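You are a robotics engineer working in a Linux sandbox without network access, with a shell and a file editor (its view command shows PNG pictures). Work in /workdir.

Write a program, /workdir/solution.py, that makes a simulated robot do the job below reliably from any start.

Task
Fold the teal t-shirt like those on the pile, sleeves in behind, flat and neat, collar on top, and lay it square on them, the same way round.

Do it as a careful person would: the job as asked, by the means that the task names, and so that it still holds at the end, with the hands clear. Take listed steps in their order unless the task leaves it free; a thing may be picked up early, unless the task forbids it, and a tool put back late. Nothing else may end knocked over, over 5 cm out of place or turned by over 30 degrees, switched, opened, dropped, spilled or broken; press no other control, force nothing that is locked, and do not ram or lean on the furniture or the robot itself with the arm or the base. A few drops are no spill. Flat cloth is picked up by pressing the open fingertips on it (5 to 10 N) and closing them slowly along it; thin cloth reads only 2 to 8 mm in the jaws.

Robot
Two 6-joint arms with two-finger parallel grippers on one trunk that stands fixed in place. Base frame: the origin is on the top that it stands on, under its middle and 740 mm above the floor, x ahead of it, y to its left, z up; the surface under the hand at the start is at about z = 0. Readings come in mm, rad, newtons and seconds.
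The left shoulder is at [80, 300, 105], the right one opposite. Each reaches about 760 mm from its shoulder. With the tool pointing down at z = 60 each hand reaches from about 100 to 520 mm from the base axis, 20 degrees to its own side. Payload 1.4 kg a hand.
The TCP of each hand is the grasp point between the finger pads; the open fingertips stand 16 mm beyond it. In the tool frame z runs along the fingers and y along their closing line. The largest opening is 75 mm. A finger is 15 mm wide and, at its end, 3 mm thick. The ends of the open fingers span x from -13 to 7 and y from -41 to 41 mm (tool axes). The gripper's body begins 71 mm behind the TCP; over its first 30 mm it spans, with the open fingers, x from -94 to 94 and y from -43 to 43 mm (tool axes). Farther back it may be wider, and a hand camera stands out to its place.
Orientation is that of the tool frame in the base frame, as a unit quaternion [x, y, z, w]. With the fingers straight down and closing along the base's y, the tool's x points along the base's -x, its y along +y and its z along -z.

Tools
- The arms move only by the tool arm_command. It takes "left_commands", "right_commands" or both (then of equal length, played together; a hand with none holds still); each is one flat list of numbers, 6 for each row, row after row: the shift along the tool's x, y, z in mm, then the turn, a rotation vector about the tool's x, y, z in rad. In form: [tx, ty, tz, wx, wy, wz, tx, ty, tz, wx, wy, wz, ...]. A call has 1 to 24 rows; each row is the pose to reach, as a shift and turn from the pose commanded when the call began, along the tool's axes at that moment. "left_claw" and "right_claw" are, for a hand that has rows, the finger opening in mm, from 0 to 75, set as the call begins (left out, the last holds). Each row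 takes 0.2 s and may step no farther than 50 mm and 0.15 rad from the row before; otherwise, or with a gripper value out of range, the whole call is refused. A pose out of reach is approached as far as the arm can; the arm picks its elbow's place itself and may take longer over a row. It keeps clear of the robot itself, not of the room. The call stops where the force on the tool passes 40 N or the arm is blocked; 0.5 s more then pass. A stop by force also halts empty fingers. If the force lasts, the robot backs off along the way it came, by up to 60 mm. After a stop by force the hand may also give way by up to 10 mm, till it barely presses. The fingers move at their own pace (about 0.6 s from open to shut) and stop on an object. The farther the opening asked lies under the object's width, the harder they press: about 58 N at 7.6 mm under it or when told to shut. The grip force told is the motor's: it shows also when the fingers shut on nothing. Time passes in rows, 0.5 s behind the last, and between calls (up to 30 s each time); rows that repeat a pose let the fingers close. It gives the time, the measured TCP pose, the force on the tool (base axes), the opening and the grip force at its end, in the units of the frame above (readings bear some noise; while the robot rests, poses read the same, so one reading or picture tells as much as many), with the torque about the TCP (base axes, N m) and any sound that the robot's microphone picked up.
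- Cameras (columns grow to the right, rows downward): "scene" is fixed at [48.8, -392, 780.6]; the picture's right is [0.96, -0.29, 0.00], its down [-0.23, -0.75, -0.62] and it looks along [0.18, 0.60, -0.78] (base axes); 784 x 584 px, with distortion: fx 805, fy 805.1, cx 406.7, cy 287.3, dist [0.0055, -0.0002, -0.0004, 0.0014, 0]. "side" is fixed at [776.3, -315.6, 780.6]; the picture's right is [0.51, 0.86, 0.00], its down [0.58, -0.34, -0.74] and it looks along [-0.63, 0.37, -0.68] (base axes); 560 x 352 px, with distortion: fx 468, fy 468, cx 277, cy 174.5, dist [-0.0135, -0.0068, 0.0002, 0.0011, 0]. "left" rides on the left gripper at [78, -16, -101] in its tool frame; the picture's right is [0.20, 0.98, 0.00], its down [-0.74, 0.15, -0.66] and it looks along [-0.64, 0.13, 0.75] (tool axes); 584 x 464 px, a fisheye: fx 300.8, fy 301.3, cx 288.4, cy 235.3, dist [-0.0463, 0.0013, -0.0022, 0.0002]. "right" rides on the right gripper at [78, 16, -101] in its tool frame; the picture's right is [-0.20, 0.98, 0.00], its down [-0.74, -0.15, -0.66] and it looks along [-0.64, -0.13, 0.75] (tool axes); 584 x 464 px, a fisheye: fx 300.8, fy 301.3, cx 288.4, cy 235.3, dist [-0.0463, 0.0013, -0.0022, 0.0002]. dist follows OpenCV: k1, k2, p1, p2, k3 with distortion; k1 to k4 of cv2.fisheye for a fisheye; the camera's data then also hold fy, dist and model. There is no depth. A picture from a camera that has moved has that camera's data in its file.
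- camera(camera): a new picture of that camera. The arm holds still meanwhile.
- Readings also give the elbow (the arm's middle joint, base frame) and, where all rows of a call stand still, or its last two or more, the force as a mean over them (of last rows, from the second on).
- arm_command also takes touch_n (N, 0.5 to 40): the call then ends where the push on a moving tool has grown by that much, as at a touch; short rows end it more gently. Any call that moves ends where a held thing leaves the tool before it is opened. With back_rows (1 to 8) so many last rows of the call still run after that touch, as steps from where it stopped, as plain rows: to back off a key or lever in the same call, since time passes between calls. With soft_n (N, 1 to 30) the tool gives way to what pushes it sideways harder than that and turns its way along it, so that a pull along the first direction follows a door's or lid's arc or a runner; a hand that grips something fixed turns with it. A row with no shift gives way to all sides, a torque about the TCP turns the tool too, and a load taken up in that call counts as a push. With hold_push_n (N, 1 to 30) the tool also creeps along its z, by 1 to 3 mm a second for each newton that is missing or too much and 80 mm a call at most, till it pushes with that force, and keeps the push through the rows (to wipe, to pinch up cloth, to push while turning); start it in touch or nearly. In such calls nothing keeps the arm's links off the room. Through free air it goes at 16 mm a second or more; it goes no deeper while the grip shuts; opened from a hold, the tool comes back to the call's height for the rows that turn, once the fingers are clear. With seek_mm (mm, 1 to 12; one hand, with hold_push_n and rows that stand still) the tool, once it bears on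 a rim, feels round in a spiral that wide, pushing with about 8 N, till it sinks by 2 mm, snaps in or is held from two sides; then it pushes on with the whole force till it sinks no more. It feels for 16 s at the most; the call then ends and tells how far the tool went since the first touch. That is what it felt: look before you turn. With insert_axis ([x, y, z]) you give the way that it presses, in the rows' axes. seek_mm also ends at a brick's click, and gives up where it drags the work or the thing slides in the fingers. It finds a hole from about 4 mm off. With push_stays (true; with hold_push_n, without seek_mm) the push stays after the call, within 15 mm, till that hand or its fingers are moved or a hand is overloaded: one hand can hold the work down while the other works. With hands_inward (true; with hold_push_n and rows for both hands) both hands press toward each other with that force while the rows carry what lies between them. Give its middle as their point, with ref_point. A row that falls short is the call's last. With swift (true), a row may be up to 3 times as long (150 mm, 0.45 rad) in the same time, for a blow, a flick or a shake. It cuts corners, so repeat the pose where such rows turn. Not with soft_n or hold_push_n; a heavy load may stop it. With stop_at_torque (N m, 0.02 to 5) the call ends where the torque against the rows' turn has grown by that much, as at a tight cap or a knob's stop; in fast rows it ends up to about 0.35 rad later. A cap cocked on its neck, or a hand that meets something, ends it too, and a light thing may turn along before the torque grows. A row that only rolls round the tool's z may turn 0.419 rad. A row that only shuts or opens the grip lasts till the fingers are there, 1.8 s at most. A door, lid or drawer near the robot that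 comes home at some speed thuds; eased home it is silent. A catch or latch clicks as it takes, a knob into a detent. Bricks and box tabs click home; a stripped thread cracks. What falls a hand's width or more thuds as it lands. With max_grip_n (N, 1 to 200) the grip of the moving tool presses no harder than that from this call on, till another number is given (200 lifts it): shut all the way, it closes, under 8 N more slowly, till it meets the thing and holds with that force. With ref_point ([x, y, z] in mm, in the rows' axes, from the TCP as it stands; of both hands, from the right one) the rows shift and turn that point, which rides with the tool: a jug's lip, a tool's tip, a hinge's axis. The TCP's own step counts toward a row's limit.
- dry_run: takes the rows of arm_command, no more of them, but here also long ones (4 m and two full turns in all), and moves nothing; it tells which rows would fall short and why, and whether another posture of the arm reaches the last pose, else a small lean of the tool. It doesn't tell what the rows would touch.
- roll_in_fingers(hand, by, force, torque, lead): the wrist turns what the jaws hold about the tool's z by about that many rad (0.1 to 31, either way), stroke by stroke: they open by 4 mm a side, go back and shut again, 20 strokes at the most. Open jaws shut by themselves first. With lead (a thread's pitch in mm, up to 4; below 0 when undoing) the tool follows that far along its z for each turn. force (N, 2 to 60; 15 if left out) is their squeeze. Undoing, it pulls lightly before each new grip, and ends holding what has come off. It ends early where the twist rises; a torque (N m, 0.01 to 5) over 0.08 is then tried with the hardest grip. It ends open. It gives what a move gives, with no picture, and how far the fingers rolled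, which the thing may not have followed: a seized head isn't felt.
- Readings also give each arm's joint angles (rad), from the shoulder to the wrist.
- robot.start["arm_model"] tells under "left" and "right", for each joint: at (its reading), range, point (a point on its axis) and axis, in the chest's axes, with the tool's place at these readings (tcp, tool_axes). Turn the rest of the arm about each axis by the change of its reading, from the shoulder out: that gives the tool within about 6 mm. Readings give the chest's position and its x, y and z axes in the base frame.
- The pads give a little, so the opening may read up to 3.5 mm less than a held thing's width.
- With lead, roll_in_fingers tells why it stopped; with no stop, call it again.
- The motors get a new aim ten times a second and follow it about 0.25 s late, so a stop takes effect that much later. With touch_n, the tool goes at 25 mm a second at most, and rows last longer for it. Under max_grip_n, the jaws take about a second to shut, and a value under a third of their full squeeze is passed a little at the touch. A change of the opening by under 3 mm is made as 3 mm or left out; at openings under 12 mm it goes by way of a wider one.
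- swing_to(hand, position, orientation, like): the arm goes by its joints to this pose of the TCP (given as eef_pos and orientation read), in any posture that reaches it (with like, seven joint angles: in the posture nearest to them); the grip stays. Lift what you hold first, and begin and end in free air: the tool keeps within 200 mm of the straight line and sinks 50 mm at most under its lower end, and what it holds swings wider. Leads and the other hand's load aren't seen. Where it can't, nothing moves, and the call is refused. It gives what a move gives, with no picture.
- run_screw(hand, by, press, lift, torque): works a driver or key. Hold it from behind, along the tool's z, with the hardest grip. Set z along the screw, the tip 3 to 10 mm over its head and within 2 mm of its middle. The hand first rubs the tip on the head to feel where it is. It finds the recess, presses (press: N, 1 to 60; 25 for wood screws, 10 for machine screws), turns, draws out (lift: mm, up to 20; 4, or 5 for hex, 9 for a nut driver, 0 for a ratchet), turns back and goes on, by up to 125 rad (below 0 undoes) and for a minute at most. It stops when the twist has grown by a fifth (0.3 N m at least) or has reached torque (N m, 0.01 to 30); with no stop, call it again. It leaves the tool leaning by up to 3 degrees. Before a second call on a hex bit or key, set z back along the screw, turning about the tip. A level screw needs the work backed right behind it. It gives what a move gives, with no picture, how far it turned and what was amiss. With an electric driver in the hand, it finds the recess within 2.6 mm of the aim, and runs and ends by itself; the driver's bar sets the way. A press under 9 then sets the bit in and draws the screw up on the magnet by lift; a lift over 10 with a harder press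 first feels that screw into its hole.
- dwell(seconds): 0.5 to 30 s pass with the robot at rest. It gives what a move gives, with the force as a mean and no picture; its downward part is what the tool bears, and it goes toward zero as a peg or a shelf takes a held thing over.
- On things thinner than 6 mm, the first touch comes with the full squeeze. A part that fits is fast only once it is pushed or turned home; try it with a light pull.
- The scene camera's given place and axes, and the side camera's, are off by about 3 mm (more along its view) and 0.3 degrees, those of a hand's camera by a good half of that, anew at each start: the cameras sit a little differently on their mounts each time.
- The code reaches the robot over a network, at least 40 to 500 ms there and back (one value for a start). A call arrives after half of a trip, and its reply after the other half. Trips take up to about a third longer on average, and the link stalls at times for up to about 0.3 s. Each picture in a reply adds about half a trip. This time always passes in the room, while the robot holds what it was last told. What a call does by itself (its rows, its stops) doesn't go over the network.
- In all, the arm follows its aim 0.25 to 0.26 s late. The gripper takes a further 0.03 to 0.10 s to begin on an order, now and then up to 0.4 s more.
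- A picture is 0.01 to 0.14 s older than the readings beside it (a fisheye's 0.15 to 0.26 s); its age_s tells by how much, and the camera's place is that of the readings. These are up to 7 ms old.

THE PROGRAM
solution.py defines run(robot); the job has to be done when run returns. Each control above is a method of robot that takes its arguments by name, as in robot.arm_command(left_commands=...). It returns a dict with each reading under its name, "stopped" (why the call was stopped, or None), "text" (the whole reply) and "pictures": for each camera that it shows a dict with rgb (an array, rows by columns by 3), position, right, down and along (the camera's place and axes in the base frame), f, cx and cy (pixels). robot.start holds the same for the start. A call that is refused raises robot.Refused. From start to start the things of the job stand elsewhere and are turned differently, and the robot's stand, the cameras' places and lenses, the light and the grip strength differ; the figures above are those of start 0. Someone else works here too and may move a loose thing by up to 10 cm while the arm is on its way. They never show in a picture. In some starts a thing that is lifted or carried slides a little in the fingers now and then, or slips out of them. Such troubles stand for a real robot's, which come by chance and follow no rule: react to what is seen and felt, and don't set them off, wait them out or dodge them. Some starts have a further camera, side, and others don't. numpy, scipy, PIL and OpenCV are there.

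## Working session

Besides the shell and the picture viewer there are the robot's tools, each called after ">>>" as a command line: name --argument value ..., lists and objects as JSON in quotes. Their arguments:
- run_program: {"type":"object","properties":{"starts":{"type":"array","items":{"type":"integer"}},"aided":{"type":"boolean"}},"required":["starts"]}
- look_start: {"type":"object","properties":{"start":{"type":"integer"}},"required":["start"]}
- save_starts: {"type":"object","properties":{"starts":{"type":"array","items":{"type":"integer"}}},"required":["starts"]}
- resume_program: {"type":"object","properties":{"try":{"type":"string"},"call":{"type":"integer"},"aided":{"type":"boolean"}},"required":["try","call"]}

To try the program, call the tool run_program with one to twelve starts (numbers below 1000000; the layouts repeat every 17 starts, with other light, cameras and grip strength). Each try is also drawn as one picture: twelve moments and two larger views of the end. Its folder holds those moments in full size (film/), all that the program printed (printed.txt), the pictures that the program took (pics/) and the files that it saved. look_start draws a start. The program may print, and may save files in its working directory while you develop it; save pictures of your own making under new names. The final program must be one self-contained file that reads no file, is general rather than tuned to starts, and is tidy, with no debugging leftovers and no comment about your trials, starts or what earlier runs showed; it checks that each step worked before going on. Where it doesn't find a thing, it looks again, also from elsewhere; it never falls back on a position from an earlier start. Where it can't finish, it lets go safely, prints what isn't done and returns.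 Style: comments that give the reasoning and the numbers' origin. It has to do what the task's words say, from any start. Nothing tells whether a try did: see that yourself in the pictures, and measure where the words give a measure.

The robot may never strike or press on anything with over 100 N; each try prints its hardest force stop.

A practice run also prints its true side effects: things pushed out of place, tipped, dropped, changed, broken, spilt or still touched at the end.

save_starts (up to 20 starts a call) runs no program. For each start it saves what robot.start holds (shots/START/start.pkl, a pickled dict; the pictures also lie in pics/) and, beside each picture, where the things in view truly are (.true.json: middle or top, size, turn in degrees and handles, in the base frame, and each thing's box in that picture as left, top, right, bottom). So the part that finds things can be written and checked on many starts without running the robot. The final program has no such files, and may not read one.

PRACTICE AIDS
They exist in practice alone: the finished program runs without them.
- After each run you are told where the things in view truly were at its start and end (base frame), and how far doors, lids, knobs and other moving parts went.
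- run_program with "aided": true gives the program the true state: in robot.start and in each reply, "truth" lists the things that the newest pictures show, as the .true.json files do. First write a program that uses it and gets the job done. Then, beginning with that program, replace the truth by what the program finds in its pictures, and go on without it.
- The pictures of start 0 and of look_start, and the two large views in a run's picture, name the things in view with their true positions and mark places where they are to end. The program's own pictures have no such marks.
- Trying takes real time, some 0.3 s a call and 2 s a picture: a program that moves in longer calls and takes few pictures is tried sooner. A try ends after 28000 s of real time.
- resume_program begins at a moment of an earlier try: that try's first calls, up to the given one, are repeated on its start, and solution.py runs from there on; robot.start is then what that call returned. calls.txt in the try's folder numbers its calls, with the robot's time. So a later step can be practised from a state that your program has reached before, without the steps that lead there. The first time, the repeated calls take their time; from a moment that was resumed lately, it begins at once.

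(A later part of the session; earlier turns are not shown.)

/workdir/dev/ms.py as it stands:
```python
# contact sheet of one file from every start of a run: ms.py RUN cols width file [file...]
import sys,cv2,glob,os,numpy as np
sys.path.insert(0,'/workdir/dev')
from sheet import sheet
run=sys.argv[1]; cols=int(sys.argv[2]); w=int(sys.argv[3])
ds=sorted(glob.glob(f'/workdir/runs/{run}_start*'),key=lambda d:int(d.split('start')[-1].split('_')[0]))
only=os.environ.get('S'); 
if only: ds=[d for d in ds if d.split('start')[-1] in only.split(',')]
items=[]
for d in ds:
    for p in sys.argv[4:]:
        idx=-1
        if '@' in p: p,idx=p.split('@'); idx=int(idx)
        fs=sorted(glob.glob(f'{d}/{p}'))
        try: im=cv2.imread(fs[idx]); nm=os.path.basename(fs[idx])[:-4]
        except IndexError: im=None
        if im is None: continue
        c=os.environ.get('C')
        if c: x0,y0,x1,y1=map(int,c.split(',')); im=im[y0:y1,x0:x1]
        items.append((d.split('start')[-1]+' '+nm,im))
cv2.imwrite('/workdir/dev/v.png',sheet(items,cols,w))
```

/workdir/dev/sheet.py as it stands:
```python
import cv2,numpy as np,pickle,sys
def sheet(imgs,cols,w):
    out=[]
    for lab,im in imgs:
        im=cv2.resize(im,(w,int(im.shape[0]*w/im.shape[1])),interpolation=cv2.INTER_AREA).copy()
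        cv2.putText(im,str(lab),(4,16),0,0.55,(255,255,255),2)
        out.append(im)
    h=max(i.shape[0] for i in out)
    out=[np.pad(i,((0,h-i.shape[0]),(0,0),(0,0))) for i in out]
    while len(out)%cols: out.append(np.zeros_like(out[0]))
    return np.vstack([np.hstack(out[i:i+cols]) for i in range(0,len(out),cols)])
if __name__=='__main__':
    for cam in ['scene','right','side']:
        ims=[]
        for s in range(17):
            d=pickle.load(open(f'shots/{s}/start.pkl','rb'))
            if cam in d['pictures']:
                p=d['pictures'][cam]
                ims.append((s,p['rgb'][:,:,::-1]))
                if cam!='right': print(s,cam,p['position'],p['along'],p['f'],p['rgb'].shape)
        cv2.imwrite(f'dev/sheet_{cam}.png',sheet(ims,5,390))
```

>>> run_program --starts '[7,24,41,3,20,37,4,21,38,1,18,35]' --aided true

```text
start 7: the program ran to its end; ended at 120 s after 70 calls; force stops 0; side effects: none; picture: runs/011_start7/film.png
truly, at the start (base frame, mm): teal t-shirt middle [353.0, 84.0, 2.0], its own corners (two of the hem, then the upper outer ends) [[89.0, -23.0, 2.0], [364.0, -193.0, 7.0], [628.0, 45.0, 3.0], [202.0, 316.0, 2.0]], the middle of its top edge [462.0, 255.0, 2.0], 100% lying open; folded yellow t-shirt middle [423.0, -302.0, 31.0], turned -16.0 degrees; folded red t-shirt middle [435.0, -297.0, 10.0], turned -18.0 degrees; starch tin middle [177.0, 559.0, 159.0], turned -45.0 degrees
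truly, at the end (base frame, mm): teal t-shirt middle [416.0, -288.0, 44.0], its own corners (two of the hem, then the upper outer ends) [[376.0, -162.0, 6.0], [428.0, -277.0, 44.0], [448.0, -260.0, 45.0], [352.0, -158.0, 4.0]], the middle of its top edge [465.0, -184.0, 32.0], 36% lying open; folded yellow t-shirt middle [424.0, -305.0, 31.0], turned -15.0 degrees; folded red t-shirt middle [435.0, -297.0, 10.0], turned -18.0 degrees; starch tin middle [177.0, 559.0, 159.0], turned -45.0 degrees; soap tin middle [85.0, 651.0, 139.0], turned -45.0 degrees

start 24: the program ran to its end; ended at 130 s after 70 calls; force stops 0; side effects: none; picture: runs/011_start24/film.png
truly, at the start (base frame, mm): teal t-shirt middle [353.0, 84.0, 2.0], its own corners (two of the hem, then the upper outer ends) [[89.0, -23.0, 2.0], [364.0, -193.0, 7.0], [628.0, 45.0, 3.0], [202.0, 316.0, 2.0]], the middle of its top edge [462.0, 255.0, 2.0], 100% lying open; folded yellow t-shirt middle [423.0, -302.0, 31.0], turned -16.0 degrees; folded red t-shirt middle [435.0, -297.0, 10.0], turned -18.0 degrees; starch tin middle [177.0, 559.0, 159.0], turned -45.0 degrees
truly, at the end (base frame, mm): teal t-shirt middle [407.0, -307.0, 47.0], its own corners (two of the hem, then the upper outer ends) [[336.0, -186.0, 3.0], [396.0, -260.0, 43.0], [424.0, -237.0, 46.0], [338.0, -208.0, 27.0]], the middle of its top edge [446.0, -194.0, 43.0], 36% lying open; folded yellow t-shirt middle [423.0, -303.0, 31.0], turned -16.0 degrees; folded red t-shirt middle [435.0, -297.0, 10.0], turned -18.0 degrees; starch tin middle [177.0, 559.0, 159.0], turned -45.0 degrees

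start 41: the program ran to its end; ended at 127 s after 70 calls; force stops 0; side effects: none; picture: runs/011_start41/film.png
truly, at the start (base frame, mm): teal t-shirt middle [353.0, 84.0, 2.0], its own corners (two of the hem, then the upper outer ends) [[89.0, -23.0, 2.0], [364.0, -193.0, 7.0], [628.0, 45.0, 3.0], [202.0, 316.0, 2.0]], the middle of its top edge [462.0, 255.0, 2.0], 100% lying open; folded yellow t-shirt middle [423.0, -302.0, 31.0], turned -16.0 degrees; folded red t-shirt middle [435.0, -297.0, 10.0], turned -18.0 degrees; starch tin middle [177.0, 559.0, 159.0], turned -45.0 degrees
truly, at the end (base frame, mm): teal t-shirt middle [408.0, -271.0, 41.0], its own corners (two of the hem, then the upper outer ends) [[349.0, -148.0, 4.0], [504.0, -273.0, 47.0], [442.0, -256.0, 43.0], [373.0, -165.0, 4.0]], the middle of its top edge [459.0, -176.0, 27.0], 38% lying open; folded yellow t-shirt middle [423.0, -303.0, 31.0], turned -15.0 degrees; folded red t-shirt middle [435.0, -297.0, 10.0], turned -18.0 degrees; starch tin middle [177.0, 559.0, 159.0], turned -45.0 degrees; soap tin middle [85.0, 651.0, 139.0], turned -45.0 degrees

start 3: the program ran to its end; ended at 126 s after 70 calls; force stops 2, the hardest at 48 N; side effects: none; picture: runs/011_start3/film.png
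truly, at the start (base frame, mm): teal t-shirt middle [352.0, 36.0, 2.0], its own corners (two of the hem, then the upper outer ends) [[141.0, 228.0, 2.0], [103.0, -103.0, 2.0], [437.0, -227.0, 3.0], [494.0, 274.0, 3.0]], the middle of its top edge [554.0, 13.0, 2.0], 100% lying open; folded yellow t-shirt middle [309.0, -384.0, 31.0], turned -83.0 degrees; folded red t-shirt middle [322.0, -386.0, 10.0], turned -85.0 degrees; starch tin middle [620.0, 470.0, 159.0], turned -90.0 degrees; button tin middle [620.0, -510.0, 146.0], turned -90.0 degrees; soap tin middle [620.0, 600.0, 139.0], turned -90.0 degrees
truly, at the end (base frame, mm): teal t-shirt middle [301.0, -363.0, 42.0], its own corners (two of the hem, then the upper outer ends) [[355.0, -233.0, 11.0], [390.0, -378.0, 53.0], [322.0, -405.0, 60.0], [312.0, -197.0, 3.0]], the middle of its top edge [416.0, -375.0, 52.0], 35% lying open; folded yellow t-shirt middle [318.0, -409.0, 31.0], turned -84.0 degrees; folded red t-shirt middle [325.0, -392.0, 10.0], turned -85.0 degrees; starch tin middle [620.0, 470.0, 159.0], turned -90.0 degrees; button tin middle [620.0, -510.0, 146.0], turned -90.0 degrees; soap tin middle [620.0, 600.0, 139.0], turned -90.0 degrees

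start 20: the program ran to its end; ended at 125 s after 69 calls; force stops 0; side effects: ropa tee is still touched; picture: runs/011_start20/film.png
truly, at the start (base frame, mm): teal t-shirt middle [352.0, 36.0, 2.0], its own corners (two of the hem, then the upper outer ends) [[141.0, 228.0, 2.0], [103.0, -103.0, 2.0], [437.0, -227.0, 3.0], [494.0, 274.0, 3.0]], the middle of its top edge [554.0, 13.0, 2.0], 100% lying open; folded yellow t-shirt middle [309.0, -384.0, 31.0], turned -83.0 degrees; folded red t-shirt middle [322.0, -386.0, 10.0], turned -85.0 degrees; starch tin middle [620.0, 470.0, 159.0], turned -90.0 degrees; button tin middle [620.0, -510.0, 146.0], turned -90.0 degrees; soap tin middle [620.0, 600.0, 139.0], turned -90.0 degrees
truly, at the end (base frame, mm): teal t-shirt middle [165.0, -157.0, 25.0], its own corners (two of the hem, then the upper outer ends) [[259.0, -121.0, 2.0], [217.0, -220.0, 11.0], [142.0, -225.0, 1.0], [262.0, -92.0, 1.0]], the middle of its top edge [262.0, -163.0, 3.0], 22% lying open; folded yellow t-shirt middle [309.0, -384.0, 31.0], turned -83.0 degrees; folded red t-shirt middle [322.0, -386.0, 10.0], turned -85.0 degrees; starch tin middle [620.0, 470.0, 159.0], turned -90.0 degrees; button tin middle [620.0, -510.0, 146.0], turned -90.0 degrees; soap tin middle [620.0, 600.0, 139.0], turned -90.0 degrees

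start 37: the program ran to its end; ended at 133 s after 72 calls; force stops 0; side effects: none; picture: runs/011_start37/film.png
truly, at the start (base frame, mm): teal t-shirt middle [352.0, 36.0, 2.0], its own corners (two of the hem, then the upper outer ends) [[141.0, 228.0, 2.0], [103.0, -103.0, 2.0], [437.0, -227.0, 3.0], [494.0, 274.0, 3.0]], the middle of its top edge [554.0, 13.0, 2.0], 100% lying open; folded yellow t-shirt middle [309.0, -384.0, 31.0], turned -83.0 degrees; folded red t-shirt middle [322.0, -386.0, 10.0], turned -85.0 degrees; starch tin middle [620.0, 470.0, 159.0], turned -90.0 degrees; button tin middle [620.0, -510.0, 146.0], turned -90.0 degrees; soap tin middle [620.0, 600.0, 139.0], turned -90.0 degrees
truly, at the end (base frame, mm): teal t-shirt middle [300.0, -360.0, 42.0], its own corners (two of the hem, then the upper outer ends) [[351.0, -281.0, 2.0], [389.0, -389.0, 45.0], [328.0, -315.0, 43.0], [329.0, -293.0, 3.0]], the middle of its top edge [425.0, -368.0, 43.0], 34% lying open; folded yellow t-shirt middle [313.0, -401.0, 31.0], turned -81.0 degrees; folded red t-shirt middle [323.0, -389.0, 10.0], turned -85.0 degrees; button tin middle [620.0, -510.0, 146.0], turned -90.0 degrees

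start 4: the program ran to its end; ended at 132 s after 70 calls; force stops 0; side effects: none; picture: runs/011_start4/film.png
truly, at the start (base frame, mm): teal t-shirt middle [402.0, 90.0, 2.0], its own corners (two of the hem, then the upper outer ends) [[134.0, 189.0, 2.0], [223.0, -132.0, 2.0], [579.0, -123.0, 3.0], [445.0, 363.0, 3.0]], the middle of its top edge [597.0, 143.0, 2.0], 100% lying open; folded yellow t-shirt middle [348.0, -330.0, 31.0], turned -66.0 degrees; folded red t-shirt middle [360.0, -333.0, 10.0], turned -69.0 degrees; button tin middle [670.0, -460.0, 146.0], turned -90.0 degrees; starch tin middle [670.0, 520.0, 159.0], turned -90.0 degrees; soap tin middle [670.0, 650.0, 139.0], turned -90.0 degrees
truly, at the end (base frame, mm): teal t-shirt middle [339.0, -322.0, 53.0], its own corners (two of the hem, then the upper outer ends) [[402.0, -245.0, 43.0], [416.0, -293.0, 46.0], [338.0, -249.0, 44.0], [387.0, -270.0, 43.0]], the middle of its top edge [447.0, -289.0, 51.0], 28% lying open; folded yellow t-shirt middle [348.0, -331.0, 31.0], turned -66.0 degrees; folded red t-shirt middle [360.0, -333.0, 10.0], turned -69.0 degrees; button tin middle [670.0, -460.0, 146.0], turned -90.0 degrees; starch tin middle [670.0, 520.0, 159.0], turned -90.0 degrees

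start 21: the program ran to its end; ended at 107 s after 69 calls; force stops 0; side effects: none; picture: runs/011_start21/film.png
truly, at the start (base frame, mm): teal t-shirt middle [402.0, 90.0, 2.0], its own corners (two of the hem, then the upper outer ends) [[134.0, 189.0, 2.0], [223.0, -132.0, 2.0], [579.0, -123.0, 3.0], [445.0, 363.0, 3.0]], the middle of its top edge [597.0, 143.0, 2.0], 100% lying open; folded yellow t-shirt middle [348.0, -330.0, 31.0], turned -66.0 degrees; folded red t-shirt middle [360.0, -333.0, 10.0], turned -69.0 degrees; button tin middle [670.0, -460.0, 146.0], turned -90.0 degrees; starch tin middle [670.0, 520.0, 159.0], turned -90.0 degrees; soap tin middle [670.0, 650.0, 139.0], turned -90.0 degrees
truly, at the end (base frame, mm): teal t-shirt middle [345.0, -326.0, 55.0], its own corners (two of the hem, then the upper outer ends) [[421.0, -301.0, 50.0], [418.0, -280.0, 44.0], [340.0, -237.0, 47.0], [397.0, -354.0, 51.0]], the middle of its top edge [461.0, -293.0, 51.0], 25% lying open; folded yellow t-shirt middle [350.0, -341.0, 31.0], turned -66.0 degrees; folded red t-shirt middle [361.0, -335.0, 10.0], turned -69.0 degrees; button tin middle [670.0, -460.0, 146.0], turned -90.0 degrees; starch tin middle [670.0, 520.0, 159.0], turned -90.0 degrees

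start 38: the program ran to its end; ended at 124 s after 69 calls; force stops 0; side effects: none; picture: runs/011_start38/film.png
truly, at the start (base frame, mm): teal t-shirt middle [402.0, 90.0, 2.0], its own corners (two of the hem, then the upper outer ends) [[134.0, 189.0, 2.0], [223.0, -132.0, 2.0], [579.0, -123.0, 3.0], [445.0, 363.0, 3.0]], the middle of its top edge [597.0, 143.0, 2.0], 100% lying open; folded yellow t-shirt middle [348.0, -330.0, 31.0], turned -66.0 degrees; folded red t-shirt middle [360.0, -333.0, 10.0], turned -69.0 degrees; button tin middle [670.0, -460.0, 146.0], turned -90.0 degrees; starch tin middle [670.0, 520.0, 159.0], turned -90.0 degrees; soap tin middle [670.0, 650.0, 139.0], turned -90.0 degrees
truly, at the end (base frame, mm): teal t-shirt middle [346.0, -327.0, 49.0], its own corners (two of the hem, then the upper outer ends) [[424.0, -303.0, 50.0], [429.0, -285.0, 49.0], [363.0, -239.0, 9.0], [368.0, -359.0, 51.0]], the middle of its top edge [458.0, -292.0, 54.0], 23% lying open; folded yellow t-shirt middle [357.0, -399.0, 31.0], turned -68.0 degrees; folded red t-shirt middle [364.0, -360.0, 10.0], turned -68.0 degrees; button tin middle [670.0, -460.0, 146.0], turned -90.0 degrees; starch tin middle [670.0, 520.0, 159.0], turned -90.0 degrees

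start 1: the program ran to its end; ended at 121 s after 70 calls; force stops 0; side effects: none; picture: runs/011_start1/film.png
truly, at the start (base frame, mm): teal t-shirt middle [342.0, 78.0, 2.0], its own corners (two of the hem, then the upper outer ends) [[134.0, 273.0, 2.0], [91.0, -57.0, 2.0], [423.0, -187.0, 3.0], [489.0, 313.0, 3.0]], the middle of its top edge [543.0, 52.0, 2.0], 100% lying open; folded yellow t-shirt middle [381.0, -321.0, 31.0], turned -107.0 degrees; folded red t-shirt middle [388.0, -331.0, 10.0], turned -109.0 degrees; button tin middle [670.0, -460.0, 146.0], turned -90.0 degrees; starch tin middle [670.0, 520.0, 159.0], turned -90.0 degrees; soap tin middle [670.0, 650.0, 139.0], turned -90.0 degrees
truly, at the end (base frame, mm): teal t-shirt middle [368.0, -287.0, 43.0], its own corners (two of the hem, then the upper outer ends) [[396.0, -238.0, 2.0], [410.0, -384.0, 53.0], [414.0, -302.0, 43.0], [331.0, -193.0, 1.0]], the middle of its top edge [475.0, -323.0, 43.0], 34% lying open; folded yellow t-shirt middle [382.0, -324.0, 31.0], turned -106.0 degrees; folded red t-shirt middle [388.0, -332.0, 10.0], turned -109.0 degrees; button tin middle [670.0, -460.0, 146.0], turned -90.0 degrees; starch tin middle [670.0, 520.0, 159.0], turned -90.0 degrees

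start 18: the program ran to its end; ended at 126 s after 70 calls; force stops 0; side effects: none; picture: runs/011_start18/film.png
truly, at the start (base frame, mm): teal t-shirt middle [342.0, 78.0, 2.0], its own corners (two of the hem, then the upper outer ends) [[134.0, 273.0, 2.0], [91.0, -57.0, 2.0], [423.0, -187.0, 3.0], [489.0, 313.0, 3.0]], the middle of its top edge [543.0, 52.0, 2.0], 100% lying open; folded yellow t-shirt middle [381.0, -321.0, 31.0], turned -107.0 degrees; folded red t-shirt middle [388.0, -331.0, 10.0], turned -109.0 degrees; button tin middle [670.0, -460.0, 146.0], turned -90.0 degrees; starch tin middle [670.0, 520.0, 159.0], turned -90.0 degrees; soap tin middle [670.0, 650.0, 139.0], turned -90.0 degrees
truly, at the end (base frame, mm): teal t-shirt middle [373.0, -303.0, 50.0], its own corners (two of the hem, then the upper outer ends) [[432.0, -335.0, 53.0], [436.0, -338.0, 54.0], [424.0, -262.0, 28.0], [357.0, -288.0, 46.0]], the middle of its top edge [473.0, -338.0, 43.0], 25% lying open; folded yellow t-shirt middle [380.0, -360.0, 31.0], turned -109.0 degrees; folded red t-shirt middle [388.0, -334.0, 10.0], turned -109.0 degrees; button tin middle [670.0, -460.0, 146.0], turned -90.0 degrees; starch tin middle [670.0, 520.0, 159.0], turned -90.0 degrees

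start 35: the program ran to its end; ended at 126 s after 70 calls; force stops 1, the hardest at 40 N; side effects: none; picture: runs/011_start35/film.png
truly, at the start (base frame, mm): teal t-shirt middle [342.0, 78.0, 2.0], its own corners (two of the hem, then the upper outer ends) [[134.0, 273.0, 2.0], [91.0, -57.0, 2.0], [423.0, -187.0, 3.0], [489.0, 313.0, 3.0]], the middle of its top edge [543.0, 52.0, 2.0], 100% lying open; folded yellow t-shirt middle [381.0, -321.0, 31.0], turned -107.0 degrees; folded red t-shirt middle [388.0, -331.0, 10.0], turned -109.0 degrees; button tin middle [670.0, -460.0, 146.0], turned -90.0 degrees; starch tin middle [670.0, 520.0, 159.0], turned -90.0 degrees; soap tin middle [670.0, 650.0, 139.0], turned -90.0 degrees
truly, at the end (base frame, mm): teal t-shirt middle [374.0, -290.0, 50.0], its own corners (two of the hem, then the upper outer ends) [[314.0, -276.0, 49.0], [441.0, -321.0, 59.0], [430.0, -244.0, 26.0], [302.0, -165.0, 1.0]], the middle of its top edge [457.0, -300.0, 47.0], 24% lying open; folded yellow t-shirt middle [395.0, -351.0, 31.0], turned -103.0 degrees; folded red t-shirt middle [391.0, -339.0, 10.0], turned -108.0 degrees; button tin middle [670.0, -460.0, 146.0], turned -90.0 degrees; starch tin middle [670.0, 520.0, 159.0], turned -90.0 degrees
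```

```bash
cd /workdir; python3 dev/ms.py 011 6 300 half.png end.png
```

```text
(no output)
```

View /workdir/dev/v.png

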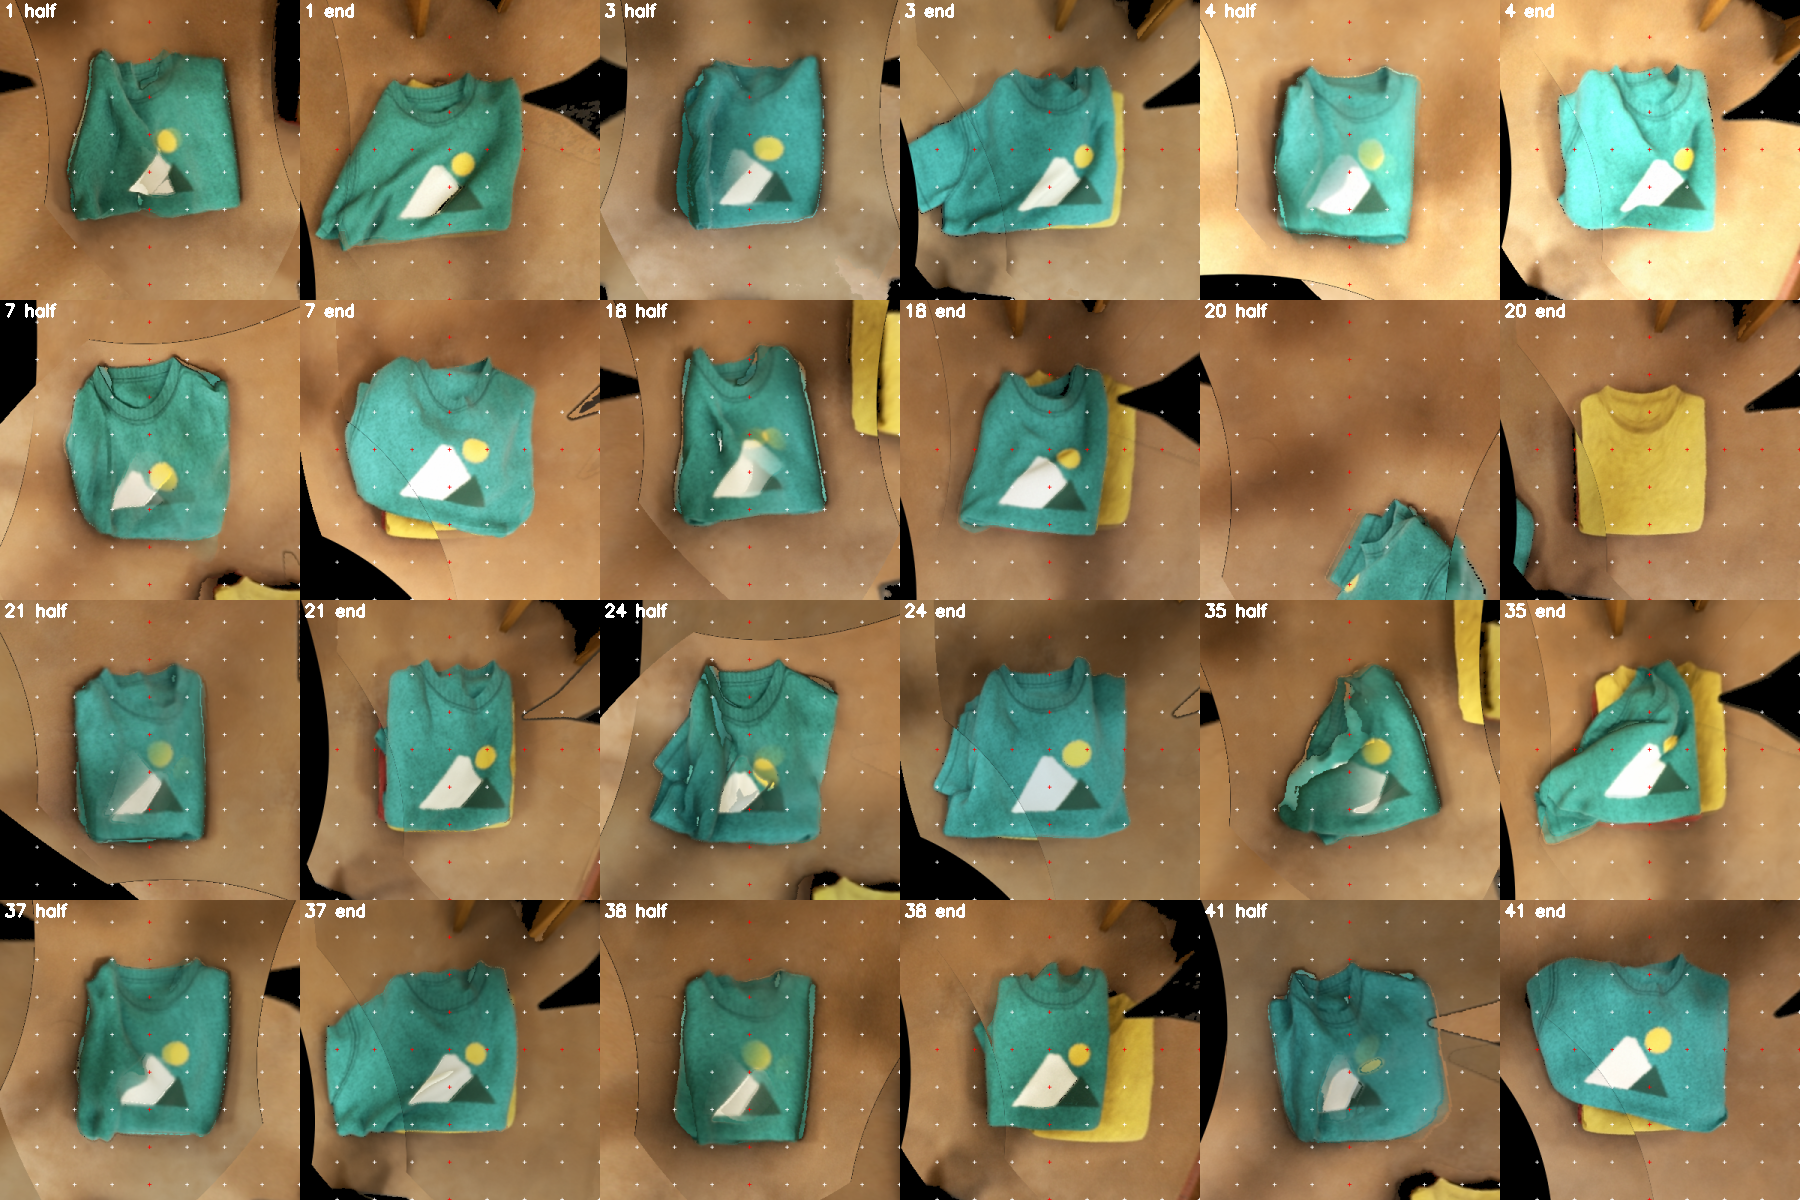

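```bash
cd /workdir/runs; for s in 21 38 4 37 3; do echo "== $s"; sed 's/np.float64//g; s/every row is in reach//; s/\.0,/,/g; s/\.0\]/]/g' 011_start$s/log.txt | cut -c1-200; done
```

```text
== 21
variant 1
(178, 28, 15.4 deg) 6.6
half
 plan [('left', 7, [351, 190, 4], -75, 0), ('right', 18, [410, -22, 4], 105, 20)] 
   shut [('left', [-4, 0, -4], 3, (5.7)), ('right', [-0, -1, -1], 4, (7.6))]
   down [('left', [1, 1, 1], 3.0), ('right', [1, 1, 1], 3.6)] 25.0
  seen (23, -125, 29.0 deg) 0.6 near 212.6 -3.0 right 
   own  [[366, 151], [356, -152], [317, -176], [386, 178]] z [2, 2, 1, 1] neck [435  -5] top 44.0 open 0.5
side
 plan [('right', 18, [274, -77, 6], 29, 28), ('left', 10, [399, -8, 6], -151, 0)] 
   shut [('right', [6, 1, 2], 14.2, (10.7)), ('left', [1, -4, -1], 6.5, (7.0))]
   down [('right', [5, 4, 4], 13.3), ('left', [0, 3, 1], 6.3)] 49.0
  seen (36, -142, 27.0 deg) 0.5 near 211.4 -0.2 right ((-79.34720725836719), (-0.012885733074811934))
   own  [[381, 168], [405, -11], [330, 47], [373, 209]] z [2, 8, 1, 1] neck [436   3] top 34.0 open 0.4
side
 plan [('right', 18, [215, 39, 6], 27, 28), ('left', 16, [343, 104, 6], 27, 10)] 
   shut [('right', [1, 9, 3], 7, (9.0)), ('left', [1, -0, -4], 6.8, (6.0))]
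   down [('right', [3, -1, 1], 7.0), ('left', [2, -2, -2], 6.7)] 74.4
   own half [[396, 4], [402, 18], [326, 63], [354, -37]] z [10, 2, 1, 10] neck [436  11] top 39.0 open 0.3
   packet (31, -132, 26.8 deg) near 210 far 432 right -87 left 87 [ 0.5 -2.1  0.6]
tow phi 69.5 hitch 5.8
 plan [('right', 2, [327, -55, 10], 26, 0)] 
   shut [('right', [-3, 1, -2], 6.1, (6.0))]
   own tow [[153, 173], [159, 182], [84, 234], [113, 149]] z [18, 4, 1, 53] neck [190 175] top 102.0 open 0.2
   own tow [[111, 89], [116, 97], [47, 145], [76, 62]] z [29, 13, 1, 64] neck [146  79] top 103.0 open 0.2
   own tow [[78, -3], [84, 16], [31, 88], [34, -41]] z [50, 44, 47, 50] neck [118 -13] top 83.0 open 0.2
   end [-1.  4. -0.] 6.1
   own end [[78, -3], [84, 17], [31, 88], [35, -42]] z [50, 44, 47, 51] neck [118 -12] top 82.0 open 0.2
   packet (47, -463, 23.7 deg) near 221 far 439 right -84 left 84 [ 1.8  0.1 -1. ]
RESULT [ 5.7 -0.6] -0.1 168.6 107.1
== 38
variant 2
(175, 27, 15.5 deg) 7.5
half
 plan [('left', 7, [348, 188, 4], -75, 0), ('right', 18, [407, -24, 4], 105, 20)] 
   shut [('left', [-2, 1, 0], 3.8, (6.4)), ('right', [0, -1, -2], 4.2, (7.0))]
   down [('left', [2, 3, 0], 3.4), ('right', [2, 2, 0], 4.2)] 26.9
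  seen (20, -109, 25.9 deg) 0.6 near 209.1 0.8 right 
   own  [[402, 165], [374, -158], [354, -163], [330, 170]] z [2, 2, 1, 1] neck [436   1] top 28.0 open 0.5
side
 plan [('right', 28, [268, -73, 6], 26, 36), ('left', 12, [399, -9, 6], -154, 10)] 
   shut [('right', [4, 8, 3], 6.8, (8.5)), ('left', [3, -7, 4], 8, (8.1))]
   down [('right', [6, 8, 4], 6.8), ('left', [3, 2, 8], 8.0)] 51.4
  seen (41, -135, 24.6 deg) 0.8 near 207.7 3.1 right ((-75.09842735495158), (-0.04400914536134604))
   own  [[403, 168], [413, -10], [349, 53], [319, 207]] z [2, 8, 1, 1] neck [435   6] top 33.0 open 0.4
side
 plan [('right', 18, [226, 34, 6], 25, 28), ('left', 17, [359, 95, 6], 25, 10)] 
   shut [('right', [-0, 8, 3], 7.2, (9.6)), ('left', [0, 1, 1], 5.3, (7.5))]
   down [('right', [2, 1, 1], 7.2), ('left', [2, -4, 1], 5.3)] 75.9
   own half [[396, -3], [408, 1], [349, 59], [322, -32]] z [8, 4, 1, 9] neck [427   4] top 39.0 open 0.2
   packet (30, -109, 21.2 deg) near 207 far 429 right -84 left 84 [ 4.6 -0.8 -4.4]
tow phi 71.0 hitch 9.1
 plan [('right', 2, [331, -59, 10], 20, 0)] 
   shut [('right', [-3, 0, -2], 7.6, (5.8))]
   own tow [[141, 171], [153, 172], [105, 243], [65, 156]] z [8, 4, 1, 33] neck [170 165] top 79.0 open 0.2
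   own tow [[111, 91], [122, 95], [67, 157], [39, 70]] z [13, 4, 1, 46] neck [136  87] top 82.0 open 0.2
   own tow [[80, -6], [92, 8], [51, 77], [6, -36]] z [50, 49, 10, 50] neck [116 -12] top 82.0 open 0.2
   end [-2.  5.  0.] 7.6
   own end [[80, -6], [92, 8], [51, 77], [6, -35]] z [50, 49, 9, 51] neck [116 -10] top 76.0 open 0.2
   packet (43, -453, 22.1 deg) near 221 far 431 right -79 left 80 [-3.5  1.4 -0.3]
RESULT [5.9 0.8] -2.3 159.7 123.5
== 4
variant 0
(178, 29, 15.4 deg) 8.4
half
 plan [('left', 7, [351, 191, 4], -75, 0), ('right', 18, [410, -21, 4], 105, 20)] 
   shut [('left', [-2, -1, -1], 4.3, (6.6)), ('right', [-0, -0, -1], 4.3, (7.6))]
   down [('left', [1, 0, 0], 4.3), ('right', [3, 3, 1], 3.5)] 28.9
  seen (22, -116, 27.8 deg) 0.6 near 211.0 -2.2 right 
   own  [[404, 163], [367, -160], [312, -178], [388, 189]] z [2, 2, 1, 2] neck [434  -4] top 38.0 open 0.5
side
 plan [('right', 28, [272, -75, 6], 28, 36), ('left', 12, [400, -7, 6], -152, 10)] 
   shut [('right', [6, 4, 3], 6.2, (8.5)), ('left', [2, -3, 2], 6.2, (7.4))]
   down [('right', [4, 4, 6], 6.2), ('left', [0, 3, 4], 6.2)] 58.7
  seen (25, -133, 29.6 deg) 0.5 near 215.5 -1.3 right ((-86.2182904692452), (0.002742886544876221))
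   own  [[412, 138], [411, -10], [334, 34], [395, 174]] z [2, 4, 1, 2] neck [436   0] top 38.0 open 0.4
side
 plan [('right', 18, [199, 57, 6], 30, 28), ('left', 16, [320, 126, 6], 30, 10)] 
   shut [('right', [0, 8, 3], 6.6, (9.1)), ('left', [1, -1, -1], 7, (6.4))]
   down [('right', [2, 0, 2], 6.6), ('left', [2, -4, -0], 6.6)] 91.3
   own half [[406, 23], [406, -10], [339, 45], [380, 7]] z [1, 6, 1, 6] neck [428  -1] top 39.0 open 0.3
   packet (11, -108, 25.3 deg) near 213 far 431 right -91 left 88 [-4.  -0.5 -1.8]
tow phi 72.6 hitch 1.2
 plan [('right', 2, [315, -40, 10], 23, 0)] 
   shut [('right', [-2, -2, -2], 6.2, (4.6))]
   own tow [[147, 216], [142, 171], [87, 245], [122, 198]] z [2, 8, 1, 5] neck [168 178] top 94.0 open 0.2
   own tow [[117, 131], [109, 106], [58, 160], [92, 114]] z [2, 27, 1, 8] neck [141 103] top 95.0 open 0.2
   own tow [[84, 57], [77, 6], [25, 78], [61, 39]] z [43, 46, 44, 43] neck [108  -2] top 89.0 open 0.3
   end [-2.  3.  1.] 6.2
   own end [[84, 56], [77, 6], [24, 78], [60, 39]] z [43, 46, 44, 43] neck [107  -3] top 87.0 open 0.3
   packet (47, -461, 26.0 deg) near 223 far 436 right -101 left 102 [-3.5  3.3  0.3]
RESULT [ 8. 15.] 2.5 202.8 131.7
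== 37
variant 2
(118, 61, -6.6 deg) 7.1
half
 plan [('left', 27, [339, 146, 4], -87, 0), ('right', 43, [314, -72, 4], 93, 28)] 
   shut [('left', [-5, 0, -4], 3, (4.8)), ('right', [1, -2, -1], 3, (7.7))]
   down [('left', [-0, -0, 1], 2.8), ('right', [-1, 2, 2], 2.8)] 21.4
  seen (-45, -47, 7.1 deg) 0.6 near 214.9 -4.6 right 
   own  [[398, 158], [394, -140], [320, -162], [402, 173]] z [2, 2, 1, 2] neck [444 -15] top 37.0 open 0.5
side
 plan [('right', 26, [207, -92, 6], -173, 20), ('left', 36, [346, -74, 6], 17, 20)] 
   shut [('right', [-1, 4, -2], 5.6, (6.2)), ('left', [-1, -3, -2], 5.2, (6.0))]
   down [('right', [3, 5, 4], 5.6), ('left', [1, 3, 2], 5.2)] 47.0
  seen (-44, -67, 5.2 deg) 0.6 near 214.1 1.9 right ((-76.65608171351724), (-0.02926344041645975))
   own  [[396, 172], [393, 5], [319, 47], [394, 190]] z [2, 4, 1, 2] neck [446   0] top 40.0 open 0.4
side
 plan [('right', 72, [192, 31, 6], -15, 36), ('left', 10, [333, 43, 6], 5, 0)] 
   shut [('right', [0, 6, 1], 5.2, (6.4)), ('left', [-2, 8, -3], 6.4, (3.5))]
   down [('right', [1, 1, 2], 5.2), ('left', [0, -4, -1], 6.2)] 77.0
   own half [[381, 0], [412, -42], [352, 30], [359, -12]] z [7, 2, 1, 7] neck [445  -1] top 46.0 open 0.3
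   packet (-44, -62, 3.5 deg) near 216 far 442 right -98 left 97 [ 0.3 -1.6 -1.5]
tow phi 89.2 hitch 11.0
 plan [('right', 2, [288, -118, 10], 2, 0)] 
   shut [('right', [-1, -3, -5], 6.2, (3.2))]
   own tow [[48, 209], [74, 164], [28, 248], [23, 202]] z [5, 16, 1, 7] neck [108 181] top 84.0 open 0.3
   own tow [[46, 119], [75, 93], [23, 156], [23, 112]] z [8, 35, 1, 14] neck [107 102] top 85.0 open 0.3
   own tow [[54, 97], [79, -15], [27, 67], [31, 88]] z [2, 45, 43, 3] neck [117   2] top 83.0 open 0.3
   end [-2.  4. -0.] 6.2
   own end [[54, 97], [79, -15], [27, 66], [31, 88]] z [2, 45, 43, 3] neck [117   2] top 76.0 open 0.3
   packet (-23, -355, -1.1 deg) near 219 far 436 right -110 left 121 [  8.2   2.7 -12.6]
RESULT [ 4.5 27.4] -9.8 231.0 132.6
== 3
variant 0
(120, 61, -6.5 deg) 7.1
half
 plan [('left', 27, [341, 146, 4], -87, 0), ('right', 43, [317, -73, 4], 93, 28)] 
   shut [('left', [-3, -0, -2], 3.6, (6.0)), ('right', [-1, -2, 0], 3.6, (8.4))]
   down [('left', [-1, 1, 1], 3.6), ('right', [-0, 0, 1], 3.6)] 25.8
  seen (-54, -49, 7.7 deg) 0.6 near 226.2 -2.3 right 
   own  [[416, 168], [357, -150], [324, -166], [386, 191]] z [2, 2, 1, 2] neck [441  -6] top 42.0 open 0.5
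side
 plan [('right', 29, [211, -94, 6], 8, 36), ('left', 50, [339, -77, 6], -12, 20)] 
   shut [('right', [-1, 12, 1], 14.4, (7.6)), ('left', [6, -11, 2], 5, (8.8))]
   down [('right', [-2, 8, 3], 13.2), ('left', [5, -5, 5], 5.0)] 49.2
cut short: stopped in row 6 (left hand): the force on the tool passed its limit at 42 N (the readings are from after the stop) (hand on the other arm); the commanded pose is now the measured one []
cut short: stopped in row 4 (left hand): the force on the tool passed its limit at 48 N (the readings are from after the stop) (hand on the other arm); the commanded pose is now the measured one []
  seen (-57, -3, -1.3 deg) 0.6 near 226.2 0.0 right ((-84.8099762588872), (0.034460049949551715))
   own  [[426, 140], [414, -6], [343, 48], [399, 178]] z [2, 18, 1, 1] neck [433 -13] top 43.0 open 0.3
side
 plan [('left', 47, [201, 71, 6], 169, 20), ('right', 52, [329, 68, 6], -21, 20)] 
   shut [('left', [4, -1, 1], 5.5, (8.7)), ('right', [-4, -10, -0], 6, (11.2))]
   down [('left', [3, 3, 1], 5.5), ('right', [-6, -12, -3], 5.0)] 77.4
   own half [[398, -20], [428, -22], [348, -34], [367, -20]] z [16, 12, 20, 23] neck [446 -13] top 43.0 open 0.3
   packet (-56, 18, -4.4 deg) near 228 far 442 right -99 left 96 [ 6.2  1.  -9.3]
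tow phi 93.2 hitch 23.7
 plan [('right', 2, [281, -85, 10], -6, 0)] 
   shut [('right', [1, -0, -2], 5.3, (5.1))]
   own tow [[64, 311], [46, 127], [-27, 159], [34, 315]] z [2, 10, 29, 1] neck [ 66 151] top 90.0 open 0.3
   own tow [[48, 260], [64, 97], [-8, 85], [19, 252]] z [4, 33, 48, 1] neck [ 87 104] top 90.0 open 0.3
   own tow [[64, 144], [81, -6], [10, -26], [26, 185]] z [11, 55, 55, 3] neck [107  -7] top 80.0 open 0.3
   end [-5.  4. -1.] 5.3
   own end [[64, 144], [81, -4], [10, -22], [26, 185]] z [11, 53, 60, 3] neck [107  -4] top 77.0 open 0.4
   packet (-21, -310, -7.4 deg) near 216 far 433 right -125 left 105 [ 19.   11.3 -31. ]
RESULT [-1.3 22. ] -17.0 229.4 125.8
```

```bash
cd /workdir; ls runs/011_start21/pics | grep png | tr '\n' ' '; S=21,38,18,4 python3 dev/ms.py 011 4 450 'pics/*_left.png@-3' 'pics/*_left.png@-2' 'pics/*_side.png@-3' 'pics/*_side.png@-2'
```

```text
000_left.png 000_right.png 000_scene.png 000_side.png 002_left.png 003_right.png 005_left.png 006_right.png 009_left.png 010_right.png 024_left.png 026_right.png 038_left.png 041_right.png 052_left.png 055_right.png 064_left.png 065_right.png 066_scene.png 067_side.png 069_left.png 070_right.png 071_scene.png 072_side.png 074_left.png 075_right.png 076_scene.png 077_side.png 082_right.png 084_right.png 
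```

View /workdir/dev/v.png

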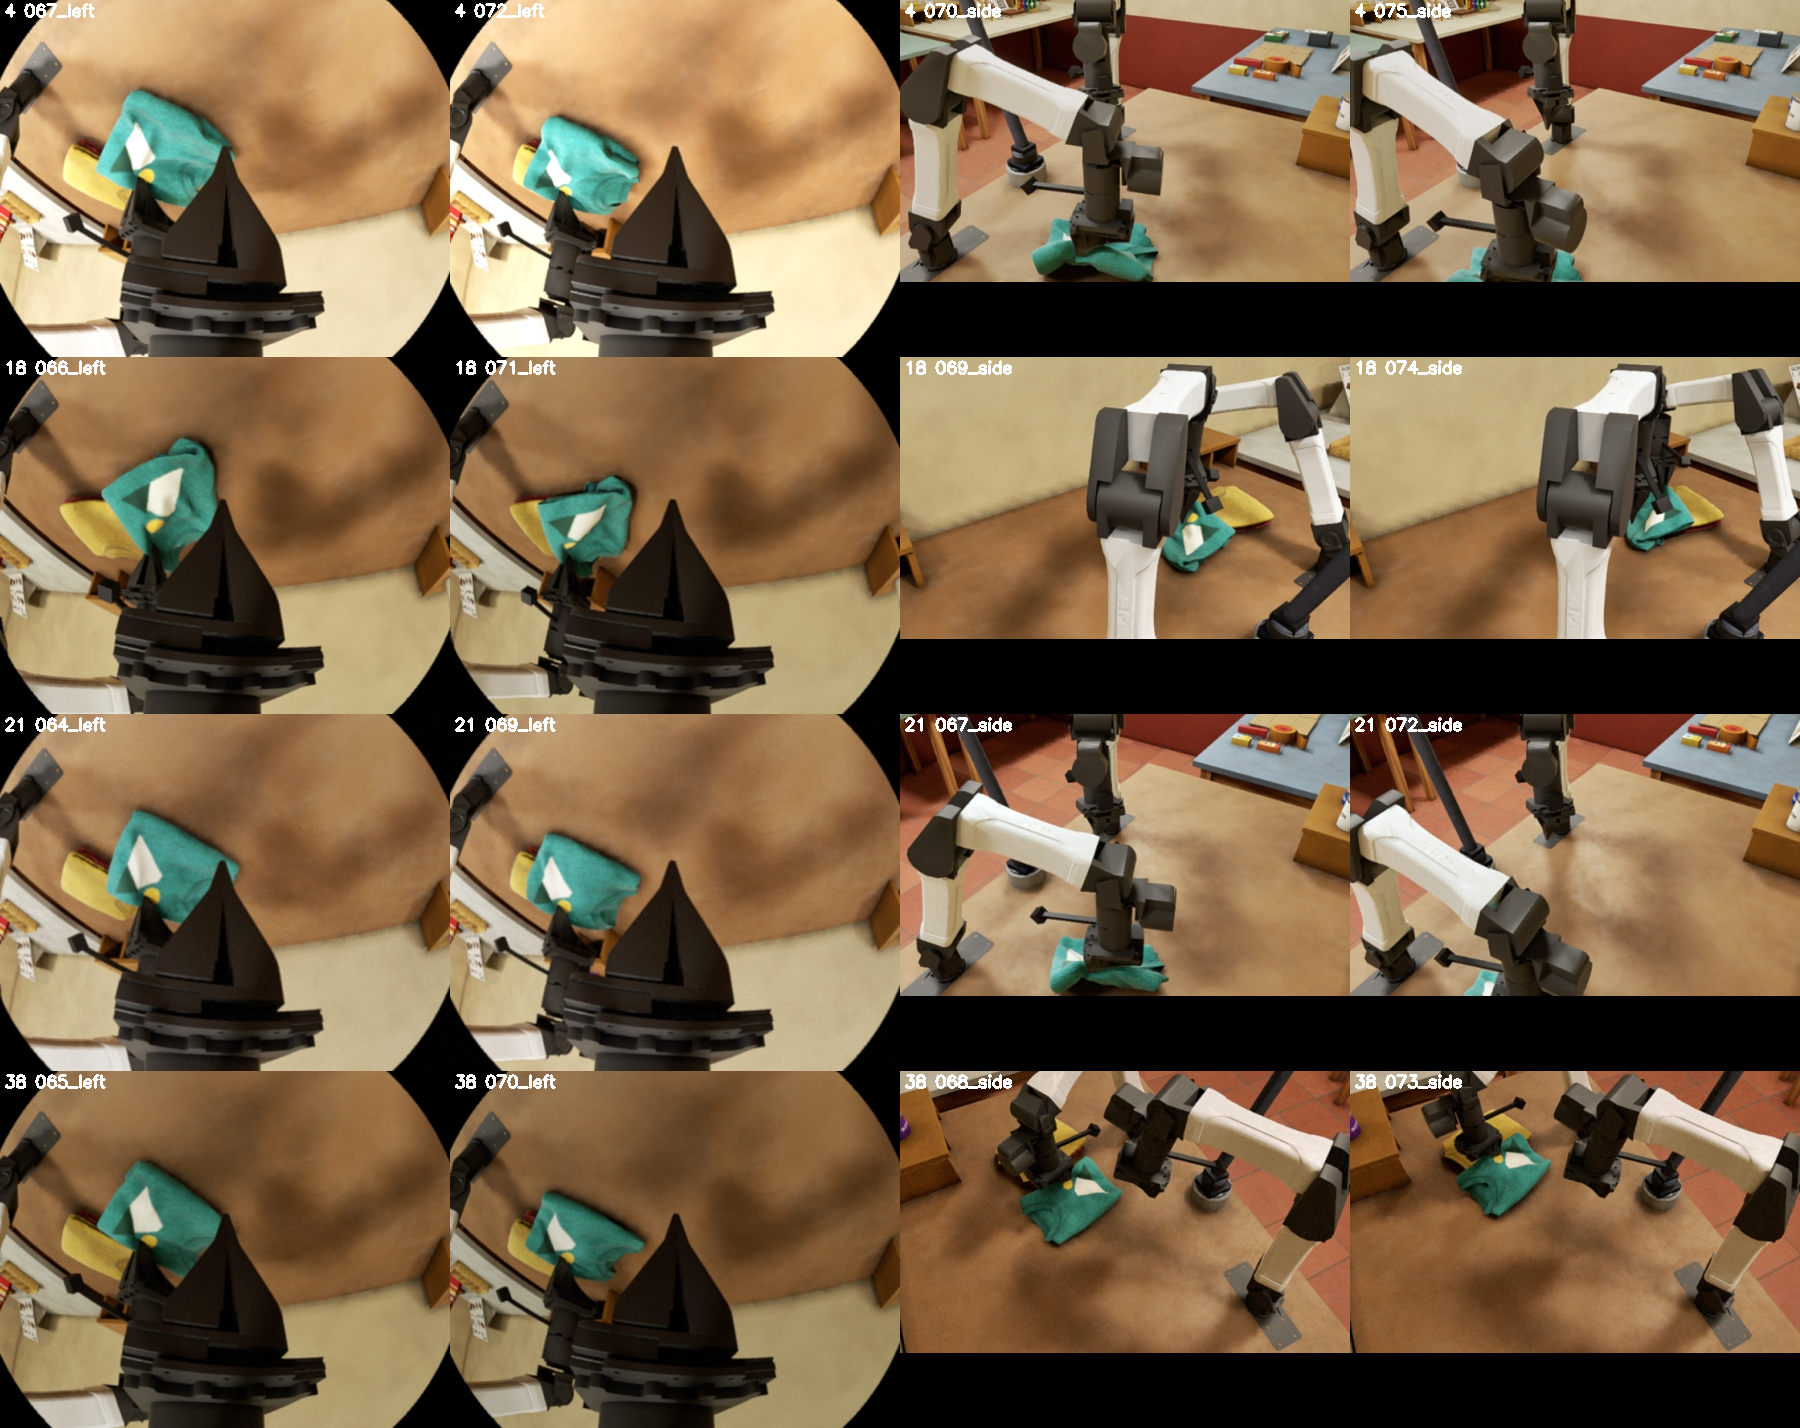

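```bash
cd /workdir; python3 dev/ms.py 011 6 320 s0.png s1.png
```

```text
(no output)
```

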